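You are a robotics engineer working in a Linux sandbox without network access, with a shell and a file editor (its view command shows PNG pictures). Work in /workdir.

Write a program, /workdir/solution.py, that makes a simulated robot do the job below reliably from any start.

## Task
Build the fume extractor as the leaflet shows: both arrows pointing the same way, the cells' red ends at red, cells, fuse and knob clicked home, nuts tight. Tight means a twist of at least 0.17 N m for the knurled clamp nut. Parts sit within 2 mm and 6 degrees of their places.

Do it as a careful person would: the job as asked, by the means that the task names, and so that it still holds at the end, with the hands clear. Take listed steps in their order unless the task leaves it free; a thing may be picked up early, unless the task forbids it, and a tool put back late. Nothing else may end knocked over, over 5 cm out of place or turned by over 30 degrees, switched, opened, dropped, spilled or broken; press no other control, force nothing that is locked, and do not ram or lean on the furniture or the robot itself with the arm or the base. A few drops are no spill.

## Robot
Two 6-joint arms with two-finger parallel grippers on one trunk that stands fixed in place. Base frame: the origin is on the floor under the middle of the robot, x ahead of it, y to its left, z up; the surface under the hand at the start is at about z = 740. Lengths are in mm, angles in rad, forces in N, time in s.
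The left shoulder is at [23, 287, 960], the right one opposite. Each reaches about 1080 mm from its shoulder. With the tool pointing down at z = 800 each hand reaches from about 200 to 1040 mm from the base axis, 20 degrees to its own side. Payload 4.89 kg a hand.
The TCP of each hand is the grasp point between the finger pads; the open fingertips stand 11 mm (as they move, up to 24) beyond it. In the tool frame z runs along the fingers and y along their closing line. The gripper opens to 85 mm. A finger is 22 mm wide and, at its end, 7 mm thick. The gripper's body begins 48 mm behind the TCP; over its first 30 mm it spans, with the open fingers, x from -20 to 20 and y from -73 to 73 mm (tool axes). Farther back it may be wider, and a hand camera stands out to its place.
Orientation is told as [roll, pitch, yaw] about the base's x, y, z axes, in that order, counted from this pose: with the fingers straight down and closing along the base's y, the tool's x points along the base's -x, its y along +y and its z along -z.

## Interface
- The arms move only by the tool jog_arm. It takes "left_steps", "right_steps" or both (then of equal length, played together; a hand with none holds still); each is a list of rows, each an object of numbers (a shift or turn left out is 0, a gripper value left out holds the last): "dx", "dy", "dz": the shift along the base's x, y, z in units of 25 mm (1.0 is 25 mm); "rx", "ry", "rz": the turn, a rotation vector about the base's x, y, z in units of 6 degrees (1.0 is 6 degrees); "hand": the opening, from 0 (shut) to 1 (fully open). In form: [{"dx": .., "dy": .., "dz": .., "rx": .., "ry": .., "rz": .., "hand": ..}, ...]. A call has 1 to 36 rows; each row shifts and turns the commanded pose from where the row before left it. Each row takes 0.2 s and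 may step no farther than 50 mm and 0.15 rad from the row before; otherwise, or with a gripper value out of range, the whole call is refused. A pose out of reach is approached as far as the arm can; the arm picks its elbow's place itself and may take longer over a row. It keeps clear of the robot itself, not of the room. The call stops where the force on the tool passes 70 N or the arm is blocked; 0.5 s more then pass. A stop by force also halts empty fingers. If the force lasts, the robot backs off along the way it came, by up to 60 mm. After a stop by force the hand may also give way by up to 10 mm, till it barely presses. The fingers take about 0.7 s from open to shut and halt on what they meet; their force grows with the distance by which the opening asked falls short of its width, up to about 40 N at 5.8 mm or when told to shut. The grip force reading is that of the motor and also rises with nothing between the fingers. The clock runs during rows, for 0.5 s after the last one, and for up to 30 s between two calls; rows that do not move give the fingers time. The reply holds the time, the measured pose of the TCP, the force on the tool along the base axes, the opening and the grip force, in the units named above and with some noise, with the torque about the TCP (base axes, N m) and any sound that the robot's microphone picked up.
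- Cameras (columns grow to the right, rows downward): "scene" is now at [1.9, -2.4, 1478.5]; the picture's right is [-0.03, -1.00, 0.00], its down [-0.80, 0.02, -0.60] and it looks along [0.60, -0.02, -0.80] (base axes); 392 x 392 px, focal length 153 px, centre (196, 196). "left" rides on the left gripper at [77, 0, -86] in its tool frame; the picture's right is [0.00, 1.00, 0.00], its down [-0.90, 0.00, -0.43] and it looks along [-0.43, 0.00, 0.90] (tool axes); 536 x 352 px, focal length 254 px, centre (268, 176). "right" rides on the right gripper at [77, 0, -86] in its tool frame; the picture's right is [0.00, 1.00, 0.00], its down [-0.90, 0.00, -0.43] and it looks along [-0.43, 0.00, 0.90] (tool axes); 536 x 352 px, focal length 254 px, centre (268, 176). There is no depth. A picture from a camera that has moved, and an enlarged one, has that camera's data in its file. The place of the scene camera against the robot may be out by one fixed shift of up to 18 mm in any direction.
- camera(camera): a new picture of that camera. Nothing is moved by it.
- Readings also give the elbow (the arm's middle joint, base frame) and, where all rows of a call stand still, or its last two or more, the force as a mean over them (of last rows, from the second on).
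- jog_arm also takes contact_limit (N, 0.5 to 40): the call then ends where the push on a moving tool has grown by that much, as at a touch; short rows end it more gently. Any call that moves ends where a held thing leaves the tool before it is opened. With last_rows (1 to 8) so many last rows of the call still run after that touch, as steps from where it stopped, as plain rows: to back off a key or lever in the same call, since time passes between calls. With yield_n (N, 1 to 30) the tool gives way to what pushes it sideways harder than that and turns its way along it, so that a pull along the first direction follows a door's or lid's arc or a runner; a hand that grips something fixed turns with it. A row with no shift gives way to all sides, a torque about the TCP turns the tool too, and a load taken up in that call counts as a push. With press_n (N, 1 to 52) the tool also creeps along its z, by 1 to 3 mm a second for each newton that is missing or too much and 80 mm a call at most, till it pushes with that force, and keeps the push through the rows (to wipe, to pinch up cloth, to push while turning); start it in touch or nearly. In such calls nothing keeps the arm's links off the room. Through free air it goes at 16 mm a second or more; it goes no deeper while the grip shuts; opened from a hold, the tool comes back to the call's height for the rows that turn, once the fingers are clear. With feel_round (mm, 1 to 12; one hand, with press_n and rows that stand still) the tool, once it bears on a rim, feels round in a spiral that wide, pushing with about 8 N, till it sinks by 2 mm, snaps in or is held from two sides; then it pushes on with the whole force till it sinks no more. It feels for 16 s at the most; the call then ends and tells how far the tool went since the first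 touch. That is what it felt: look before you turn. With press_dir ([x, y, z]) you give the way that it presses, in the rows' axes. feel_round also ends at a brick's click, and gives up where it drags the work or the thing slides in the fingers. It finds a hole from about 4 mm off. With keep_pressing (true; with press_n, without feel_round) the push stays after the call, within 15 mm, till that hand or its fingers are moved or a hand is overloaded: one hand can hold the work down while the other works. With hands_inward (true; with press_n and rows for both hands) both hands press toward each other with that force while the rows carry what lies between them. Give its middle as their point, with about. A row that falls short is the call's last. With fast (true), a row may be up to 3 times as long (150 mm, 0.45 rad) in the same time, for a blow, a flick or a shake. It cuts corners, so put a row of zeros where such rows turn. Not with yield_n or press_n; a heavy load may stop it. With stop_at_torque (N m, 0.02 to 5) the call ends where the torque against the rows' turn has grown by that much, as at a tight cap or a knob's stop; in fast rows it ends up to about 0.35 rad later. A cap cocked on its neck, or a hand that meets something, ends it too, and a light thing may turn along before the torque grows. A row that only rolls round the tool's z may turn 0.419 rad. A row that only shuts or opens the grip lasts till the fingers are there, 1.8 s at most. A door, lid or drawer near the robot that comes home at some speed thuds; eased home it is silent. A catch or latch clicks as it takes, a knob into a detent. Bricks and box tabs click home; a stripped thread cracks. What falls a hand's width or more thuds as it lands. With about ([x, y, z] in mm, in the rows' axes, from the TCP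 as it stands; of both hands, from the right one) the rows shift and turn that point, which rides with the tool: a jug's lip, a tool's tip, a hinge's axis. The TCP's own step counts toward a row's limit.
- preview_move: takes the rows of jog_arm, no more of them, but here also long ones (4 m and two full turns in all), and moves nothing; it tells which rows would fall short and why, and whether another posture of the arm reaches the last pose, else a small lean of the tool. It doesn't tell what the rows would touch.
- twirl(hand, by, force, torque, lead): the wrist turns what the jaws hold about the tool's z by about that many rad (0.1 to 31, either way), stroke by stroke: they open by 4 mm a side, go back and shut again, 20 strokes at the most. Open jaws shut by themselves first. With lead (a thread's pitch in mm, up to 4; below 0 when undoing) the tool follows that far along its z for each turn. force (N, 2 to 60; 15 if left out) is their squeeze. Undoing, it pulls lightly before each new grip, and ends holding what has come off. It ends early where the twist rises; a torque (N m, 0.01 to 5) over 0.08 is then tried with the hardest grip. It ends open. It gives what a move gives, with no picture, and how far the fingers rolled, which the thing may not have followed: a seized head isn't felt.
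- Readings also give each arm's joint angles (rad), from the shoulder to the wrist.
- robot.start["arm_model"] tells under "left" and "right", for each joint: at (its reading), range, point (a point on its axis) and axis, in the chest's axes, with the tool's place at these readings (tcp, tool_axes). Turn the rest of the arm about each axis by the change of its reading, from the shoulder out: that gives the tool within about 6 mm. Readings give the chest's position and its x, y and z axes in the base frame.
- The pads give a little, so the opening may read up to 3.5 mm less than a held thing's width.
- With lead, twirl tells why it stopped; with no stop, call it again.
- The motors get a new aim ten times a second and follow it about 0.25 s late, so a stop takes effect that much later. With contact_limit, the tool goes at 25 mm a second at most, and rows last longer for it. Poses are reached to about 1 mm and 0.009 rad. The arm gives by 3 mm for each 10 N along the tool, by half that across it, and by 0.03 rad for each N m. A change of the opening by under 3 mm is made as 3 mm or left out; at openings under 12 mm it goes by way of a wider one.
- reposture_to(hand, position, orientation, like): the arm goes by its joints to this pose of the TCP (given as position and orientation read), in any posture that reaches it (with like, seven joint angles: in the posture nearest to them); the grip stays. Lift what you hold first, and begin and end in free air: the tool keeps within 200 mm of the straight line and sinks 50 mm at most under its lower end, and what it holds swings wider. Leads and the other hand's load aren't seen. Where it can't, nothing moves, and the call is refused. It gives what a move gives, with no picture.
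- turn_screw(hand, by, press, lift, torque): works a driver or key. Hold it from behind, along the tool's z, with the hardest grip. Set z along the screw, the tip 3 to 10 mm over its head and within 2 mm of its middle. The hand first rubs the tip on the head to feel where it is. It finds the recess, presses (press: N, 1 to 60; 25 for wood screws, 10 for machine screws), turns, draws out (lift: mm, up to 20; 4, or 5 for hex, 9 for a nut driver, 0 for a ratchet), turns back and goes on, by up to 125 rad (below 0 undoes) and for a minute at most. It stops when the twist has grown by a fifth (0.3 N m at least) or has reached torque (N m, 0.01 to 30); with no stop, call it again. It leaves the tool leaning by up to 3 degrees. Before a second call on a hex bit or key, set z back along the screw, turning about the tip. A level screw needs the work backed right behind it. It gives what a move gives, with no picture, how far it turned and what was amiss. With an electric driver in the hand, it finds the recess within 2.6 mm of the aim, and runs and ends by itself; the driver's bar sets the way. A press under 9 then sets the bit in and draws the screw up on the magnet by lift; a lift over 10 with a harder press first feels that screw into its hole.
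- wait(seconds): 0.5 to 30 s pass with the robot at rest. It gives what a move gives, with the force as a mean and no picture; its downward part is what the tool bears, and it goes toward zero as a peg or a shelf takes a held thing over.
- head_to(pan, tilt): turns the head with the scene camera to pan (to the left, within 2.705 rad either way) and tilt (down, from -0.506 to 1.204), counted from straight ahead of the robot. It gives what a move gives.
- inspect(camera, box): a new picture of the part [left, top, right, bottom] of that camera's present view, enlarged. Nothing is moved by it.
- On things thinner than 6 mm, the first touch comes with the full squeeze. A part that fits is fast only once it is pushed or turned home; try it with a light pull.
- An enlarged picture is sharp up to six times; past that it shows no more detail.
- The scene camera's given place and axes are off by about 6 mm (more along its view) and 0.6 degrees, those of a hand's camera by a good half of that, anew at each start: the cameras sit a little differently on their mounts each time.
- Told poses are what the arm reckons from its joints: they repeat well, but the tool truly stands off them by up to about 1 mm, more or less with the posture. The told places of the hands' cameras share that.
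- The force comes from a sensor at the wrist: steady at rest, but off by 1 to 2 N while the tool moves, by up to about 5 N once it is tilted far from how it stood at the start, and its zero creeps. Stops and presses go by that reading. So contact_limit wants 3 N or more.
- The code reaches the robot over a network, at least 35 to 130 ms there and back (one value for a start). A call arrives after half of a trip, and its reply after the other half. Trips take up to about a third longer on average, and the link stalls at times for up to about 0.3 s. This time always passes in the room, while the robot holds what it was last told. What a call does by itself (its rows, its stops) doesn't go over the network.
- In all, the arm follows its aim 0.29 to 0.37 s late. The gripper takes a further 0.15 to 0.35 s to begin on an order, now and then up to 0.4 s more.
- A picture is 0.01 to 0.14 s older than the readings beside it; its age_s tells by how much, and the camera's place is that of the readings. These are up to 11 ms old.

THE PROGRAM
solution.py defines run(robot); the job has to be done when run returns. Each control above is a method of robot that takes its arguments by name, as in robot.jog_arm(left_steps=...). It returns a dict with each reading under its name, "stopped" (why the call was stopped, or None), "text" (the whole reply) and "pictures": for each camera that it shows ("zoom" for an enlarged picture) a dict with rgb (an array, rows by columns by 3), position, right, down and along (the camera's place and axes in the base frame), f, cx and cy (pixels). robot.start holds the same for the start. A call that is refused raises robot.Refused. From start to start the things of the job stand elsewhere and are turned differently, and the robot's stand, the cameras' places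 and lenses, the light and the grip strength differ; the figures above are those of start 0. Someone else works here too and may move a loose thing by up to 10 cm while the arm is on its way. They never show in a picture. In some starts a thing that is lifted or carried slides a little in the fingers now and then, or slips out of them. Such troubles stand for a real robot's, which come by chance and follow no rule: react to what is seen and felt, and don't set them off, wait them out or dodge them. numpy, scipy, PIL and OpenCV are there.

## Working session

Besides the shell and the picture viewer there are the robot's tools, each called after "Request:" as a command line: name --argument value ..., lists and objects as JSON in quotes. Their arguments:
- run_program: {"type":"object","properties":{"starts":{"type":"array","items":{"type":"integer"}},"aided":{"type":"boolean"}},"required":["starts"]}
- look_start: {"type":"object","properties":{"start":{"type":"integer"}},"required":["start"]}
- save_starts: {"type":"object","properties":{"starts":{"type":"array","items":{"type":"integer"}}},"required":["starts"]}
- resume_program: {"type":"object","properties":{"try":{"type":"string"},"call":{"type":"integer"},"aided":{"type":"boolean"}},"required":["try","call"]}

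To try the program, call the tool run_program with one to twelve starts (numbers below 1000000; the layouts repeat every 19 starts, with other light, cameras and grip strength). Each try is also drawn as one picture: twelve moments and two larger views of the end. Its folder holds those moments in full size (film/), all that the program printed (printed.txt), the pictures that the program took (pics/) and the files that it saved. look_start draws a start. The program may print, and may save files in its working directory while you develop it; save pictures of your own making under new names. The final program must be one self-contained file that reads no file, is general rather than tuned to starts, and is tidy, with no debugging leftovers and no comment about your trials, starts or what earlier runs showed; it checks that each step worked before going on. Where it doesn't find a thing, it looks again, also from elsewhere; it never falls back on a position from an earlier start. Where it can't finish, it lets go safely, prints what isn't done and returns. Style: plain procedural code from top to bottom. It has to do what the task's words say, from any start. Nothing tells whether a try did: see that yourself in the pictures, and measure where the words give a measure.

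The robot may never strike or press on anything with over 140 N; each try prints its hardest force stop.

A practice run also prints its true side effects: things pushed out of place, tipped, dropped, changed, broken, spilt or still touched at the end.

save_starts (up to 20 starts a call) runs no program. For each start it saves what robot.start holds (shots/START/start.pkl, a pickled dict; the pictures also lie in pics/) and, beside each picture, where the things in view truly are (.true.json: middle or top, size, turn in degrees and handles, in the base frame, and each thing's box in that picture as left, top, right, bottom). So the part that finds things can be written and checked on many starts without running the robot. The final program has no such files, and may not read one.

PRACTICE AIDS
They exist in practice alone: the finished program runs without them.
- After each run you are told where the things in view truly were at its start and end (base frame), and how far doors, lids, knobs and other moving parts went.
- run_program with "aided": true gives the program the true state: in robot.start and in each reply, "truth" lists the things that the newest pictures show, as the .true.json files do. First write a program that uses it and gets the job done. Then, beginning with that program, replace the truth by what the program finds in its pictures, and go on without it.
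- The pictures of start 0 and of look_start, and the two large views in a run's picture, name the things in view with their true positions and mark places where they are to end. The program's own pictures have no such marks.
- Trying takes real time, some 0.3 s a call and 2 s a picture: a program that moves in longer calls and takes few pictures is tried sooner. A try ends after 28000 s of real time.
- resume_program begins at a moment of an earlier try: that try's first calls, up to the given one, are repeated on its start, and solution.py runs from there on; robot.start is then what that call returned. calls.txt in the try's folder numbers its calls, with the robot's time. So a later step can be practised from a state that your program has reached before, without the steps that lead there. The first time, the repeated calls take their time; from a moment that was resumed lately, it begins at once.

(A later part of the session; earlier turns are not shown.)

View /workdir/pics/a.png

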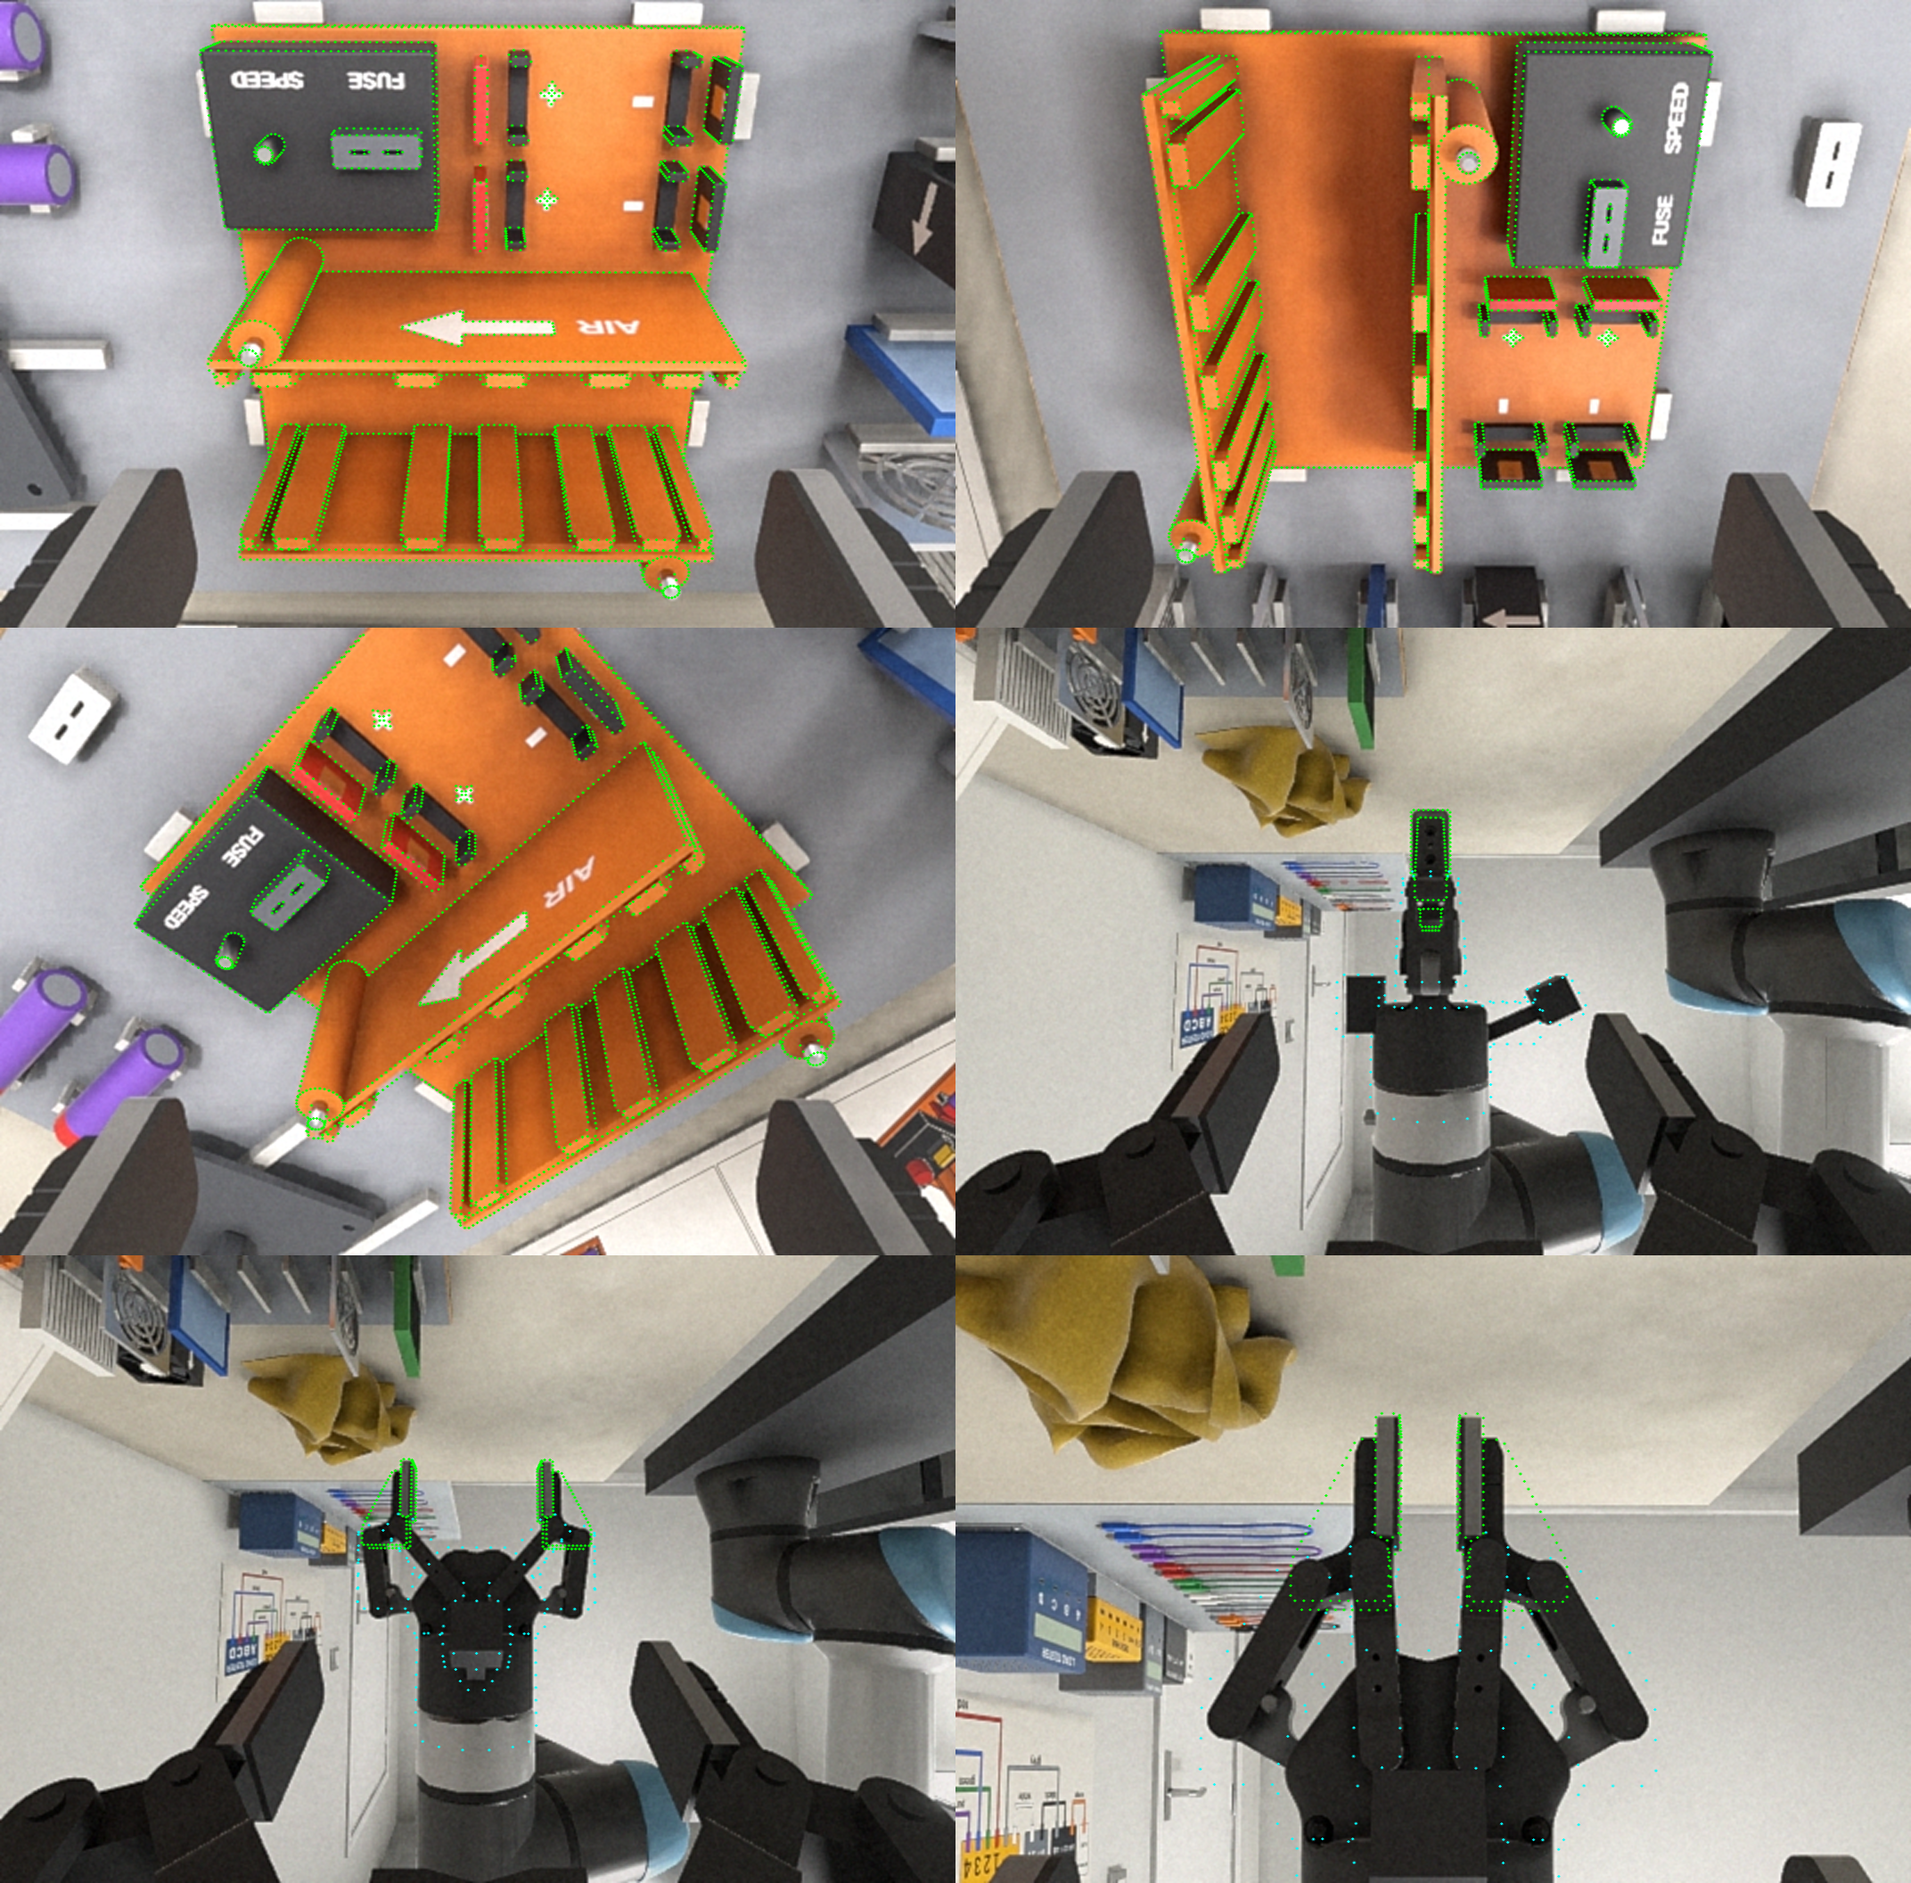

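```bash
cd /workdir && ls -la . src runs && cat src/a_geom.py src/b_parts.py
```

```text
.:
total 132
drwxr-xr-x  8 agent agent 4096 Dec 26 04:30 .
drwxr-xr-x 22 root  root  4096 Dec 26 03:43 ..
drwxr-xr-x  2 agent agent 4096 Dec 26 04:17 __pycache__
-rw-r--r--  1 agent agent 1230 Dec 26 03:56 ba0.py
-rw-r--r--  1 agent agent  176 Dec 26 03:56 cal0L.npy
-rw-r--r--  1 agent agent 1486 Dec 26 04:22 cal9.pkl
-rw-r--r--  1 agent agent 1891 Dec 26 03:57 dev.py
-rw-r--r--  1 agent agent 1745 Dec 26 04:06 dv.py
-rw-r--r--  1 agent agent  628 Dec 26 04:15 dv2.py
-rw-r--r--  1 agent agent 2218 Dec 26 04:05 h0.pkl
-rw-r--r--  1 agent agent 2177 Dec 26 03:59 hfit.py
-rw-r--r--  1 agent agent 2070 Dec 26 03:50 lib0.py
-rw-r--r--  1 agent agent 3017 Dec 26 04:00 lib1.py
-rw-r--r--  1 agent agent 2589 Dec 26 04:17 lib2.py
-rw-r--r--  1 agent agent  600 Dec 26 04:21 mfit.py
-rw-r--r--  1 agent agent  582 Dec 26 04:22 mfit2.py
-rw-r--r--  1 agent agent 4505 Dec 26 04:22 mfit3.py
-rw-r--r--  1 agent agent 3412 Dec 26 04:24 mfit4.py
-rw-r--r--  1 agent agent  681 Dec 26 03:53 mont.py
-rw-r--r--  1 agent agent 3066 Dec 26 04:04 pfit.py
drwxr-xr-x  2 agent agent 4096 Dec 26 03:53 pics
drwxr-xr-x 13 agent agent 4096 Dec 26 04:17 runs
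drwxr-xr-x 21 agent agent 4096 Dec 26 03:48 shots
-rw-r--r--  1 agent agent 1586 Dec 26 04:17 solution.py
drwxr-xr-x  2 agent agent 4096 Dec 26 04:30 src
drwxr-xr-x  3 agent agent 4096 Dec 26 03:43 start0
-rw-r--r--  1 agent agent 1148 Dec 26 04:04 t1.py
-rw-r--r--  1 agent agent 2034 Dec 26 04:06 t2.py
-rw-r--r--  1 agent agent  822 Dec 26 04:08 t3.py
-rw-r--r--  1 agent agent  500 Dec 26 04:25 t4.py
-rw-r--r--  1 agent agent 1071 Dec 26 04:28 t5.py
-rw-r--r--  1 agent agent 1101 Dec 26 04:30 t6.py

runs:
total 52
drwxr-xr-x 13 agent agent 4096 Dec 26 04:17 .
drwxr-xr-x  8 agent agent 4096 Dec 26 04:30 ..
drwxr-xr-x  3 agent agent 4096 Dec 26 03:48 002_start1
drwxr-xr-x  4 agent agent 4096 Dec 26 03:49 003_start0
drwxr-xr-x  4 agent agent 4096 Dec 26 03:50 004_start0
drwxr-xr-x  4 agent agent 4096 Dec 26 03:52 005_start0
drwxr-xr-x  4 agent agent 4096 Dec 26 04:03 006_start0
drwxr-xr-x  4 agent agent 4096 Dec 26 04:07 007_start0
drwxr-xr-x  4 agent agent 4096 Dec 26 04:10 008_start0
drwxr-xr-x  4 agent agent 4096 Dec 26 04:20 009_start0
drwxr-xr-x  4 agent agent 4096 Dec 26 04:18 009_start1
drwxr-xr-x  4 agent agent 4096 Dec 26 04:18 009_start10
drwxr-xr-x  4 agent agent 4096 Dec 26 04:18 009_start6

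src:
total 36
drwxr-xr-x 2 agent agent 4096 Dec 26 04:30 .
drwxr-xr-x 8 agent agent 4096 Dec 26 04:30 ..
-rw-r--r-- 1 agent agent 5119 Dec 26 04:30 a_geom.py
-rw-r--r-- 1 agent agent 4806 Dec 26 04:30 b_parts.py
-rw-r--r-- 1 agent agent 5551 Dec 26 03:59 c_fit.py
-rw-r--r-- 1 agent agent 3779 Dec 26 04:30 d_arm.py
import functools
import itertools
from types import SimpleNamespace

import cv2
import numpy as np
from scipy.optimize import least_squares
from scipy.spatial import ConvexHull
from scipy.spatial.transform import Rotation

X, Y, Z = np.eye(3)


# ---------------------------------------------------------------- poses (4 x 4, mm)

def frame(p=(0, 0, 0), R=None):
    T = np.eye(4)
    T[:3, 3] = p
    if R is not None:
        T[:3, :3] = R
    return T


def turn(axis, degrees):
    """A pose that turns about an axis through the origin."""
    return frame(R=Rotation.from_rotvec(unit(axis) * np.radians(degrees)).as_matrix())


def shift(x=0.0, y=0.0, z=0.0):
    return frame((x, y, z))


def nudge(step):
    """The pose for three shifts and a rotation vector."""
    return frame(step[:3], Rotation.from_rotvec(step[3:]).as_matrix())


def difference(T):
    """The three shifts and the rotation vector of a pose."""
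    return np.r_[T[:3, 3], Rotation.from_matrix(T[:3, :3]).as_rotvec()]


def inv(T):
    return frame(-T[:3, :3].T @ T[:3, 3], T[:3, :3].T)


def carry(T, points):
    return np.asarray(points, float) @ T[:3, :3].T + T[:3, 3]


def unit(v):
    v = np.asarray(v, float)
    return v / np.maximum(np.linalg.norm(v, axis=-1, keepdims=True), 1e-9)


def angle(a, b):
    return np.degrees(np.arccos(np.clip(unit(a) @ unit(b), -1, 1)))


def axes(p, y, z):
    """The pose at p with this z axis, its y axis as near to y as can be."""
    z = unit(z)
    x = unit(np.cross(y, z))
    return frame(p, np.stack([x, np.cross(z, x), z], 1))


# ---------------------------------------------------------------- shapes

def box(x0, x1, y0, y1, z0, z1):
    return np.array(list(itertools.product((x0, x1), (y0, y1), (z0, z1))), float)


def ring(radius, z, x=0.0, y=0.0, sides=32):
    a = np.arange(sides) * 2 * np.pi / sides
    return np.stack([x + radius * np.cos(a), y + radius * np.sin(a), np.full(sides, float(z))], 1)


def rod(radius, z0, z1, x=0.0, y=0.0, sides=32):
    return np.r_[ring(radius, z0, x, y, sides), ring(radius, z1, x, y, sides)]


def oblong(x0, x1, y0, y1, z):
    return np.array([(x0, y0, z), (x1, y0, z), (x1, y1, z), (x0, y1, z)], float)


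def shape(solids, marks=(), spacing=1.5, plain=()):
    """A model from convex solids and flat marks (outline, normal), with points along its edges.
    The plain solids only hide things: their edges are not looked for."""
    edges, planes = [], []
    for count, corners in enumerate(list(solids) + list(plain)):
        hull = ConvexHull(corners)
        planes.append(np.unique(hull.equations.round(6), axis=0))
        normals = hull.equations[:, :3]
        for i, neighbours in enumerate(hull.neighbors if count < len(solids) else ()):
            for k, j in enumerate(neighbours):
                bend = normals[i] @ normals[j]
                if j > i and bend < 0.99999:
                    a, b = corners[np.delete(hull.simplices[i], k)]
                    edges.append((a, b, normals[i], normals[j], bend < 0.75))
    for outline, normal in marks:
        edges += [(a, b, normal, normal, True) for a, b in zip(outline, np.roll(outline, -1, 0))]
    rows = []
    for a, b, n1, n2, sharp in edges:
        n = max(1, int(np.linalg.norm(b - a) / spacing))
        rows += [np.r_[a + (b - a) * (k + 0.5) / n, unit(b - a), n1, n2, sharp] for k in range(n)]
    rows = np.array(rows).reshape(-1, 13)
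    corners = list(solids) + list(plain)
    return SimpleNamespace(corners=corners, planes=planes, points=rows[:, :3], along=rows[:, 3:6],
                           n1=rows[:, 6:9], n2=rows[:, 9:12], sharp=rows[:, 12] > 0,
                           low=np.vstack(corners).min(0), high=np.vstack(corners).max(0))


def hidden(model, T, points, eye, margin=-0.15):
    """Which points the model at pose T hides from the eye."""
    local, eye = carry(inv(T), points), carry(inv(T), eye)
    out = np.zeros(len(points), bool)
    for planes in model.planes:
        start = local @ planes[:, :3].T + planes[:, 3] - margin
        end = planes[:, :3] @ eye + planes[:, 3] - margin
        near = np.flatnonzero(~((start > 0) & (end > 0)).any(1) & ~out)
        start = start[near]
        cross = start / np.where(np.abs(start - end) < 1e-9, 1e-9, start - end)
        out[near] = np.where(start > 0, cross, 0).max(1) < np.where(end > 0, cross, 1).min(1)
    return out


def block(x, y, half_x, half_y, height):
    return box(x - half_x, x + half_x, y - half_y, y + half_y, 0, height)


def rounded(half_x, half_y, radius, z0, z1):
    return np.array([(sx * (half_x - radius + radius * np.cos(a)), sy * (half_y - radius + radius * np.sin(a)), z)
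                     for sx in (-1, 1) for sy in (-1, 1) for a in np.radians([0, 22.5, 45, 67.5, 90]) for z in (z0, z1)])


def along_y(points):
    """The same shape with its y and z changed over."""
    return np.asarray(points, float)[:, [0, 2, 1]]


def arrow(tail, neck, point, shaft, head, z):
    return np.array([(shaft, tail, z), (shaft, neck, z), (head, neck, z), (0, point, z),
                     (-head, neck, z), (-shaft, neck, z), (-shaft, tail, z)], float)


# ---------------------------------------------------------------- the housing and its board
# Housing axes: the origin lies on the board under its middle, x runs from the cells to the duct, the air goes to -y.

DUCT_X, DUCT_TOP, FLOOR, BOARD = 32.0, 64.75, 4.0, 10.0
SLOTS = [(-63.4, 3), (-35.6, 25), (-4.4, 10), (21.4, 14), (45.1, 6), (63.4, 3)]
STUDS = [(-7.4, -57.9), (71.4, 57.9)]
HOLDERS = [(-28.0, 36.0), (-61.0, 36.0)]
SHAFT, SOCKET = (-50.0, -58.0), (-50.0, -28.0)
RACK = [(-124, 10), (-80, 3), (-30, 25), (22, 6), (66, 3), (112, 14)]
RACK_Y = 160.0


def housing_model():
    solids = [box(-79.7, 80, -77.7, 77.7, 0, FLOOR), box(-75.5, -24.3, -75.5, -12.4, FLOOR, 23.6),
              box(-4.6, 4.6, -12, 12, 23.6, 32) + (*SOCKET, 0), np.r_[rod(3, 23.6, 34.5, *SHAFT, 16), ring(2.3, 35.3, *SHAFT, 16)]]
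    ends = [-71.25] + [y + side * (thick / 2 + 0.33) for y, thick in SLOTS for side in (-1, 1)] + [71.25]
    for side in (-1, 1):
        rib, wall, outside = DUCT_X + side * np.array([26.4, 30.4, 34.45])
        solids.append(box(wall, outside, -71.25, 71.25, FLOOR, DUCT_TOP))
        solids += [np.r_[box(rib, wall, a, b, FLOOR, 61.5), oblong(rib, wall, a + 1.6, b - 1.6, 64.55)]
                   for a, b in zip(ends[::2], ends[1::2])]
    for x, y in STUDS:
        solids += [rod(7, FLOOR, DUCT_TOP + 0.2, x, y), rod(2.45, DUCT_TOP, 72.2, x, y, 16)]
    marks = [(carry(shift(-2.45, 0, 45.3) @ turn(Y, -90), arrow(22, -4.2, -22.3, 4.2, 11.5, 0)), -X)]
    marks += [(oblong(-0.55, 0.55, y - 2.7, y + 2.7, 32) + (*SOCKET, 0), Z) for y in (-4.6, 4.6)]
    for x, y in HOLDERS:
        for side in (-1, 1):
            solids.append(box(x - 10.7, x + 10.7, y + side * 33.35, y + side * 36.85, FLOOR, 22.85))
            solids += [box(x + side * 9.8, x + side * 12.4, y + at - 2.85, y + at + 2.85, FLOOR, 17.6) for at in (-24, 24)]
        marks += [(oblong(x - 3.3, x + 3.3, 21.45, 23.15, FLOOR), Z), (oblong(x - 0.85, x + 0.85, 19, 25.6, FLOOR), Z)]
    return shape(solids, marks, spacing=2.0)


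def board_model():
    """The board with its rack, cradles, rests and stops."""
    solids = [box(-152, 148, -220, 220, -BOARD, 0), block(-124, -40, 6, 13, 8)]
    for side in (-1, 1):
        solids += [block(x + side * (thick / 2 + 2.6), RACK_Y, 1.9, 21.8, 13) for x, thick in RACK]
        solids.append(block(66 + side * 36, -160, 4, 30, 8))
        for other in (-1, 1):
            solids += [block(x + other * 11.1, -160 + side * 24, 1.45, 3, 13) for x in (-78, -38)]
            solids += [block(side * 83.6, other * 51, 3, 10, 6), block(side * 52, other * 81.5, 10, 3, 6)]
        solids += [block(x, -160 + side * 24, 9.7, 3, 3.5) for x in (-78, -38)]
    return shape([], plain=solids)


HOUSING, FIXTURES = housing_model(), board_model()
LEAFLET = shape([], plain=[np.r_[oblong(160, 400, -270, 270, -BOARD), oblong(340, 400, -270, 270, 270)]])


# ---------------------------------------------------------------- the gripper, in the tool's axes

FULL_OPENING, PAD_HALF = 85.0, 11.0
CAMERA = axes((76.6, 0, -86.2), (-0.9028, 0, -0.43), (-0.43, 0, 0.9028))


def fingertip(opening):
    """How far the fingertips stand beyond the TCP."""
    return np.sqrt(57.5 ** 2 - (opening / 2 - 5.7) ** 2) - 33.15


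def both_sides(solids):
    return [solid * (1, side, 1) for solid in solids for side in (-1, 1)]


@functools.cache
def gripper(opening):
    """The hand at an opening: its pads as a camera sees them, and its fingers and body as solids."""
    y, z = opening / 2, fingertip(opening)
    outline = [(x, z - 37.3) for x in (-PAD_HALF, PAD_HALF)]
    outline += [(side * (6 + 5 * np.cos(a)), z - 5 + 5 * np.sin(a)) for side in (-1, 1) for a in np.radians([0, 30, 60, 90])]
    pads = [np.array([(u, y + depth, v) for u, v in outline for depth in layer]) for layer in ((0, 1.55), (1.55, 6.6))]
    elbow = 62 + 0.14 * opening
    fingers = [box(-PAD_HALF, PAD_HALF, y, y + 7, z - 37.5, z),
               np.r_[oblong(-7, 7, y + 6, y + 13, z - 6.5), box(-8, 8, y + 3, y + 32, z - 56, z - 44)]]
    links = [np.r_[box(-15, 15, y + 1, y + 14, z - 50, z - 37), box(-20, 20, 8, 21, -82, -66)],
             np.r_[box(-13, 13, y + 20, y + 33, z - 56, z - 44), box(-17, 17, 40, elbow, -86, -60)]]
    body = [np.r_[oblong(-20, 20, -22, 22, -48), box(-20, 20, -42, 42, -101, -76)], rod(39, -165, -101, sides=16),
            box(-58, -32, -18, 18, -120, -82), box(36, 70, -8, 8, -126, -100),
            np.array([(u, side * 15, v) for u, v in ((63, -94), (87, -82), (99, -105), (77, -115)) for side in (-1, 1)], float)]
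    return SimpleNamespace(pads=shape(both_sides(pads), spacing=1.0), fingers=shape(both_sides(fingers), spacing=2.5),
                           body=shape(both_sides(links) + body, spacing=8.0), blind=shape([], plain=both_sides(fingers + links) + body[:1]))
```

```bash
cd /workdir && cat src/c_fit.py src/d_arm.py lib2.py dv.py
```

```text
# ---------------------------------------------------------------- fitting models to pictures

def eye_of(view):
    """The true pose of the camera that took the view."""
    return view.told @ MOUNT[view.camera]


def project(view, points):
    local = carry(inv(eye_of(view)), points)
    return local[..., :2] / np.maximum(local[..., 2:], 1.0) * view.f + view.middle


def sight(view, pixel):
    """The camera's place and the direction of the ray through a pixel."""
    eye = eye_of(view)
    flat = (np.asarray(pixel, float) - view.middle) / view.f
    return eye[:3, 3], unit(np.concatenate([flat, np.ones_like(flat[..., :1])], -1) @ eye[:3, :3].T)


def on_level(view, pixel, height):
    origin, ray = sight(view, pixel)
    return origin + ray * ((height - origin[2]) / np.minimum(ray[..., 2:], -1e-3))


def inside(view, pixels, border=3):
    return ((pixels > border) & (pixels < np.array(view.rgb.shape[1::-1]) - border)).all(-1)


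def sample(image, pixels):
    where = (pixels - 0.5).astype(np.float32)
    return cv2.remap(image, where[..., 0], where[..., 1], cv2.INTER_LINEAR, borderMode=cv2.BORDER_REPLICATE)


def edges_in_view(model, T, view, others=()):
    """The indices of the model's edge points that the view should show."""
    eye = eye_of(view)[:3, 3]
    to_eye = unit(carry(inv(T), eye) - model.points)
    a, b = (model.n1 * to_eye).sum(1), (model.n2 * to_eye).sum(1)
    shown = (a * b < 0) | (model.sharp & (np.minimum(a, b) > 0))
    shown &= np.abs((model.along * to_eye).sum(1)) < 0.96
    points = carry(T, model.points)
    index = np.flatnonzero(shown & inside(view, project(view, points)))
    for other, pose, margin in [(model, T, -0.15)] + [(m, p, -0.15) for m, p in others] + view.blinds:
        if len(index):
            index = index[~hidden(other, pose, points[index], eye, margin)]
    return index


def find_edges(model, T, view, index, reach):
    """Looks across each edge, up to reach mm, for a step in colour.
    Gives the points, the picture's normals, the pixels found and how clear each step is."""
    points = carry(T, model.points[index])
    pixels = project(view, points)
    along = unit(project(view, points + 0.1 * model.along[index] @ T[:3, :3].T) - pixels)
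    across = along[:, ::-1] * (-1, 1)
    per_mm = view.f / np.linalg.norm(T[:3, 3] - view.told[:3, 3])
    span = max(2.0, reach * per_mm)
    step = max(0.5, span / 14)
    offsets = np.arange(-np.ceil(span / step) - 3, np.ceil(span / step) + 3.5) * step
    line = pixels[:, None] + offsets[None, :, None] * across[:, None]
    side = max(1.0, 0.45 * per_mm)
    profile = sum(sample(view.smooth, line + k * side * along[:, None]) for k in (-1, -0.5, 0, 0.5, 1)) / 5
    slope = np.linalg.norm(profile[:, 4:] + profile[:, 3:-1] - profile[:, 1:-3] - profile[:, :-4], axis=2) / 2
    offsets = offsets[3:-3]
    before, here, after = slope[:, :-2], slope[:, 1:-1], slope[:, 2:]
    worth = np.where((here >= before) & (here > after), np.sqrt(here), 0) * np.exp(-(offsets / span) ** 2)
    best = worth.argmax(1)
    before, here, after = (s[np.arange(len(best)), best] for s in (before, here, after))
    found = offsets[best] + step * np.clip(0.5 * (before - after) / np.minimum(before + after - 2 * here, -1e-6), -0.5, 0.5)
    clear = np.where(worth.max(1) > 0, np.clip(here / view.grain - 1, 0, 2) / 2, 0)
    return points, across, pixels + found[:, None] * across, clear


def edge_errors(view, points, across, found):
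    """Each edge's error in mm, and the direction in which its point must move to change it."""
    eye = eye_of(view)
    local = carry(inv(eye), points)
    normal = np.c_[across, -(across * (found - view.middle)).sum(1) / view.f]
    normal = unit(normal)
    return (local * normal).sum(1), normal @ eye[:3, :3].T


def fit(model, T, views, slack, reaches=(4, 2, 1, 0.6), others=(), prior=None):
    """Moves the pose T till the model's edges lie on those in the views.
    slack: how far (mm, degrees; in the model's axes) it may be expected to lie from the prior."""
    prior = T if prior is None else prior
    stiff = 1 / np.r_[slack[:3], np.radians(slack[3:])] ** 2
    support, info = 0.0, np.diag(stiff)
    for reach in reaches:
        shown = [(view, edges_in_view(model, T, view, others)) for view in views]
        shown = [(view, index) for view, index in shown if len(index)]
        if not shown:
            break
        for _ in range(2):
            found = [find_edges(model, T, view, index, reach)[1:] for view, index in shown]
            clear = np.concatenate([f[2] for f in found])
            for width in (1.0, 0.7, 0.5):
                parts = [edge_errors(view, carry(T, model.points[index]), f[0], f[1])
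                         for (view, index), f in zip(shown, found)]
                error = np.concatenate([p[0] for p in parts])
                normal = np.vstack([p[1] for p in parts]) @ T[:3, :3]
                points = np.vstack([model.points[index] for _, index in shown])
                J = np.c_[normal, np.cross(points, normal)]
                weight = clear / (1 + (error / (0.6 * width * reach)) ** 2) ** 2 / max(reach, 0.8) ** 2
                info = (J.T * weight) @ J + np.diag(stiff)
                T = T @ nudge(-np.linalg.solve(info, J.T @ (weight * error) + stiff * difference(inv(prior) @ T)))
        support = float(np.mean(clear * np.exp(-(error / 0.45) ** 2)))
    return SimpleNamespace(T=T, support=support, count=sum(len(index) for _, index in shown),
                           doubt=np.sqrt(np.diag(np.linalg.inv(info))))

# ---------------------------------------------------------------- the arms

SIDE = {"left": 1, "right": -1}
DOWN = frame(R=np.diag([-1.0, 1.0, -1.0]))
UPPER_ARM, FOREARM, WRIST_OFFSET, WRIST, HAND = 425.0, 392.0, 134.0, 100.0, 242.0


def call(name, **arguments):
    reply = getattr(S.robot, name)(**arguments)
    if "left_position" in reply:
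        S.now = reply
    return reply


def reading(hand, name):
    return np.array(S.now[hand + "_" + name], float)


def tool(hand):
    return frame(reading(hand, "position"), Rotation.from_euler("xyz", reading(hand, "orientation")).as_matrix()) @ DOWN


def posture(hand, T):
    """How the arm stands, elbow up, with its tool at T: its angles, its links, and whether it gets there."""
    side, z = SIDE[hand], T[:3, 2]
    shoulder = np.add(S.robot.start["arm_model"][hand]["point"][0], S.robot.start["chest position"])
    wrist = T[:3, 3] - HAND * z
    out = wrist - shoulder
    radius = max(np.hypot(out[0], out[1]), WRIST_OFFSET)
    heading = np.arctan2(out[1], out[0]) + side * np.arcsin(WRIST_OFFSET / radius)
    ahead, across = np.array([[np.cos(heading), np.sin(heading), 0], [-np.sin(heading), np.cos(heading), 0]])
    link = unit(np.cross(z, across))
    inner = wrist - WRIST * link
    end = inner + side * WRIST_OFFSET * across
    span = np.linalg.norm(end - shoulder)
    bend = np.arccos(np.clip((UPPER_ARM ** 2 + span ** 2 - FOREARM ** 2) / (2 * UPPER_ARM * span), -1, 1))
    rise = np.arctan2((end - shoulder)[2], (end - shoulder) @ ahead) + bend
    elbow = shoulder + UPPER_ARM * (np.cos(rise) * ahead + np.sin(rise) * Z)
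    angles = np.array([heading, -np.arctan2(link[2], link @ ahead), np.arcsin(np.clip(z @ across, -1, 1)),
                       np.arctan2(np.cross(link, T[:3, 0]) @ z, -link @ T[:3, 0])])
    links = [(elbow, end), (end + side * 20 * across, inner), (inner - 20 * link, wrist), (wrist - 20 * z, wrist + 70 * z)]
    good = 240 < span < UPPER_ARM + FOREARM - 8 and radius > 260 and abs(angles[2]) < 1.25 and abs(angles[3]) < 2.88
    return SimpleNamespace(angles=angles, links=links, span=span, good=good)


def between(hand, A, B, stride):
    """Poses from A to B on a straight line, the wrist turning the way that its joints allow."""
    a, b = posture(hand, A).angles, posture(hand, B).angles
    shares = np.linspace(0, 1, 9)

    def pose(share):
        angles = a + share * (b - a)
        R = Rotation.from_euler("ZYX", angles[:3]) * Rotation.from_rotvec(Z * angles[3])
        return frame(A[:3, 3] + share * (B - A)[:3, 3], R.as_matrix()) @ DOWN

    swing = 8 * max(np.linalg.norm(difference(inv(pose(s)) @ pose(t))[3:]) for s, t in zip(shares, shares[1:]))
    count = int(np.ceil(max(1, np.linalg.norm((B - A)[:3, 3]) / stride, swing / 0.14)))
    return [pose((k + 1) / count) for k in range(count)]


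def row(A, B):
    turned = Rotation.from_matrix(B[:3, :3] @ A[:3, :3].T).as_rotvec(degrees=True)
    return dict(zip(("dx", "dy", "dz", "rx", "ry", "rz"), np.r_[(B - A)[:3, 3] / 25, turned / 6].tolist()))


def move(hand, *goals, stride=45.0, opening=None, rest=0, **options):
    """Takes the tool through the goals. Gives the last reply."""
    poses = [tool(hand)]
    for goal in goals:
        poses += between(hand, poses[-1], goal, stride)
    rows = [row(A, B) for A, B in zip(poses, poses[1:])] + [{"dx": 0.0}] * rest
    if opening is not None:
        rows[0] = dict(rows[0], hand=float(opening / FULL_OPENING))
    for first in range(0, len(rows), 36):
        reply = call("jog_arm", **{hand + "_steps": rows[first:first + 36]}, **options)
        if reply["stopped"]:
            break
    return reply


def set_grip(hand, opening):
    return call("jog_arm", **{hand + "_steps": [{"hand": float(np.clip(opening / FULL_OPENING, 0, 1))}]})
"""experiment helpers on top of the src parts"""
import json, time, sys, pickle, glob, os
from PIL import Image
for _f in ('a_geom','c_fit','d_arm'): exec(open(f'/workdir/src/{_f}.py').read())
np.set_printoptions(suppress=True,precision=2,linewidth=200)
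MOUNT={'left':np.eye(4),'right':np.eye(4),'scene':np.eye(4)}
S=SimpleNamespace(robot=None,now=None)
def init(robot):
    S.robot=robot; S.now=robot.start
def at(x,y,z,yaw=0,tilt=0,roll=0):
    return shift(x,y,z)@turn(Z,yaw)@turn(Y,-tilt)@turn(X,roll)@DOWN
CAM=frame((76.6,0.3,-86.2),Rotation.from_matrix(np.array([[0,1,0],[-0.9028,0,-0.43],[-0.43,0,0.9028]]).T).as_matrix())
def aim(target,dist,yaw=0,tilt=0):
    T=at(0,0,0,yaw,tilt); C=T@CAM
    T[:3,3]=np.array(target)-C[:3,2]*dist-C[:3,3]; return T
def save(pic,name,h):
    Image.fromarray(np.asarray(pic['rgb']).astype(np.uint8)).save(name+'.png')
    d={k:(np.asarray(v).tolist()) for k,v in pic.items() if k!='rgb'}
    d['camera']=h; d['now']={k:v for k,v in S.now.items() if k.startswith(('left_','right_'))}
    json.dump(d,open(name+'.json','w'))
def shot(h,name,P=None,size=None):
    if P is None: pic=call('camera',camera=h)['pictures'][h]
    else:
        C=tool(h)@CAM; q=carry(inv(C),P); f=S.robot.start['pictures'][h]['f']
        k=float(np.clip(352/(size*f/q[2]),1,6))
        u,v=q[:2]/q[2]*f+(268,176); w,hh=536/k,352/k
        u=np.clip(u,w/2,536-w/2); v=np.clip(v,hh/2,352-hh/2)
        pic=call('inspect',camera=h,box=[float(u-w/2),float(v-hh/2),float(u+w/2),float(v+hh/2)])['pictures']['zoom']
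    save(pic,name,h); return pic
def brief(h,o=None):
    o=o or S.now
    extra=[l for l in o['text'].split('\n') if not l.startswith(('left_','right_','time','chest','head','left j','right j','truth'))]
    return f"t={o['time']} {h} p={o[h+'_position']} o={np.degrees(o[h+'_orientation']).round(1).tolist()} F={o[h+'_contact_force']} M={o[h+'_ft_torque']} w={o[h+'_opening']} g={o[h+'_grip_force']} stop={o['stopped']} {extra}"
def over(h,T,z=900,opening=None,rest=2):
    A=tool(h); hi=max(z,T[2,3]); way=[]
    if A[2,3]<hi-5: way.append(shift(z=hi-A[2,3])@A)
    way+= [shift(z=hi-T[2,3])@T]+([T] if hi>T[2,3] else [])
    r=move(h,*way,opening=opening,rest=rest)
    if r['stopped'] or 'reach' in r['text']: print('!!',brief(h))
    return r
def park(h): over(h,at(330,560*SIDE[h],1040))
def things(k):
    th={}
    for f in glob.glob(f'/workdir/shots/{k%19}/pics/*.true.json'):
        for t in json.load(open(f))['things']: th[(t['name'],tuple(t['centre']))]=t
    return list(th.values())
def layout():
    return int(os.getcwd().split('start')[-1])
"""development helpers: load saved pictures as views, draw overlays"""
import json, glob, os, sys, time
from PIL import Image
_src=''.join(open(f).read() for f in ['/workdir/src/a_geom.py','/workdir/src/c_fit.py'])
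exec(_src)
MOUNT={'left':np.eye(4),'right':np.eye(4),'scene':np.eye(4)}
def lv(p,cam):
    p=p[:-4] if p.endswith('.png') else p
    d=json.load(open(p+'.json')); rgb=np.array(Image.open(p+'.png').convert('RGB'))
    R=Rotation.from_matrix(np.stack([d['right'],d['down'],d['along']],1)).as_matrix()
    sm=cv2.GaussianBlur(rgb.astype(np.float32),(0,0),0.7)
    return SimpleNamespace(rgb=rgb,smooth=sm,told=frame(d['position'],R),f=d['f'],middle=np.array([d['cx'],d['cy']]),camera=cam,blinds=[],grain=3.0,name=p)
def overlay(view,items,s=2,others=()):
    im=cv2.resize(view.rgb,None,fx=s,fy=s,interpolation=cv2.INTER_CUBIC)
    for k,(m,T) in enumerate(items):
        idx=edges_in_view(m,T,view,others)
        for u in project(view,carry(T,m.points[idx])):
            cv2.circle(im,(int((u[0]*s-0.5)*16),int((u[1]*s-0.5)*16)),14,[(0,255,0),(0,255,255),(255,0,255),(0,0,255)][k%4],-1,cv2.LINE_AA,4)
    return im
def sheet(ims,out,cols=2):
    h=max(i.shape[0] for i in ims); w=max(i.shape[1] for i in ims); rows=(len(ims)+cols-1)//cols
    W=np.zeros((h*rows,w*cols,3),np.uint8)
    for k,i in enumerate(ims): W[(k//cols)*h:(k//cols)*h+i.shape[0],(k%cols)*w:(k%cols)*w+i.shape[1]]=i
    Image.fromarray(W).save(out)
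DOWN=frame(R=np.diag([-1.,1.,-1.]))
def lv2(p):
    p=p[:-4] if p.endswith('.png') else p
    d=json.load(open(p+'.json')); v=lv(p,d['camera']); v.now=d['now']
    v.tools={h:frame(v.now[h+'_position'],Rotation.from_euler('xyz',v.now[h+'_orientation']).as_matrix())@DOWN for h in('left','right')}
    return v
```

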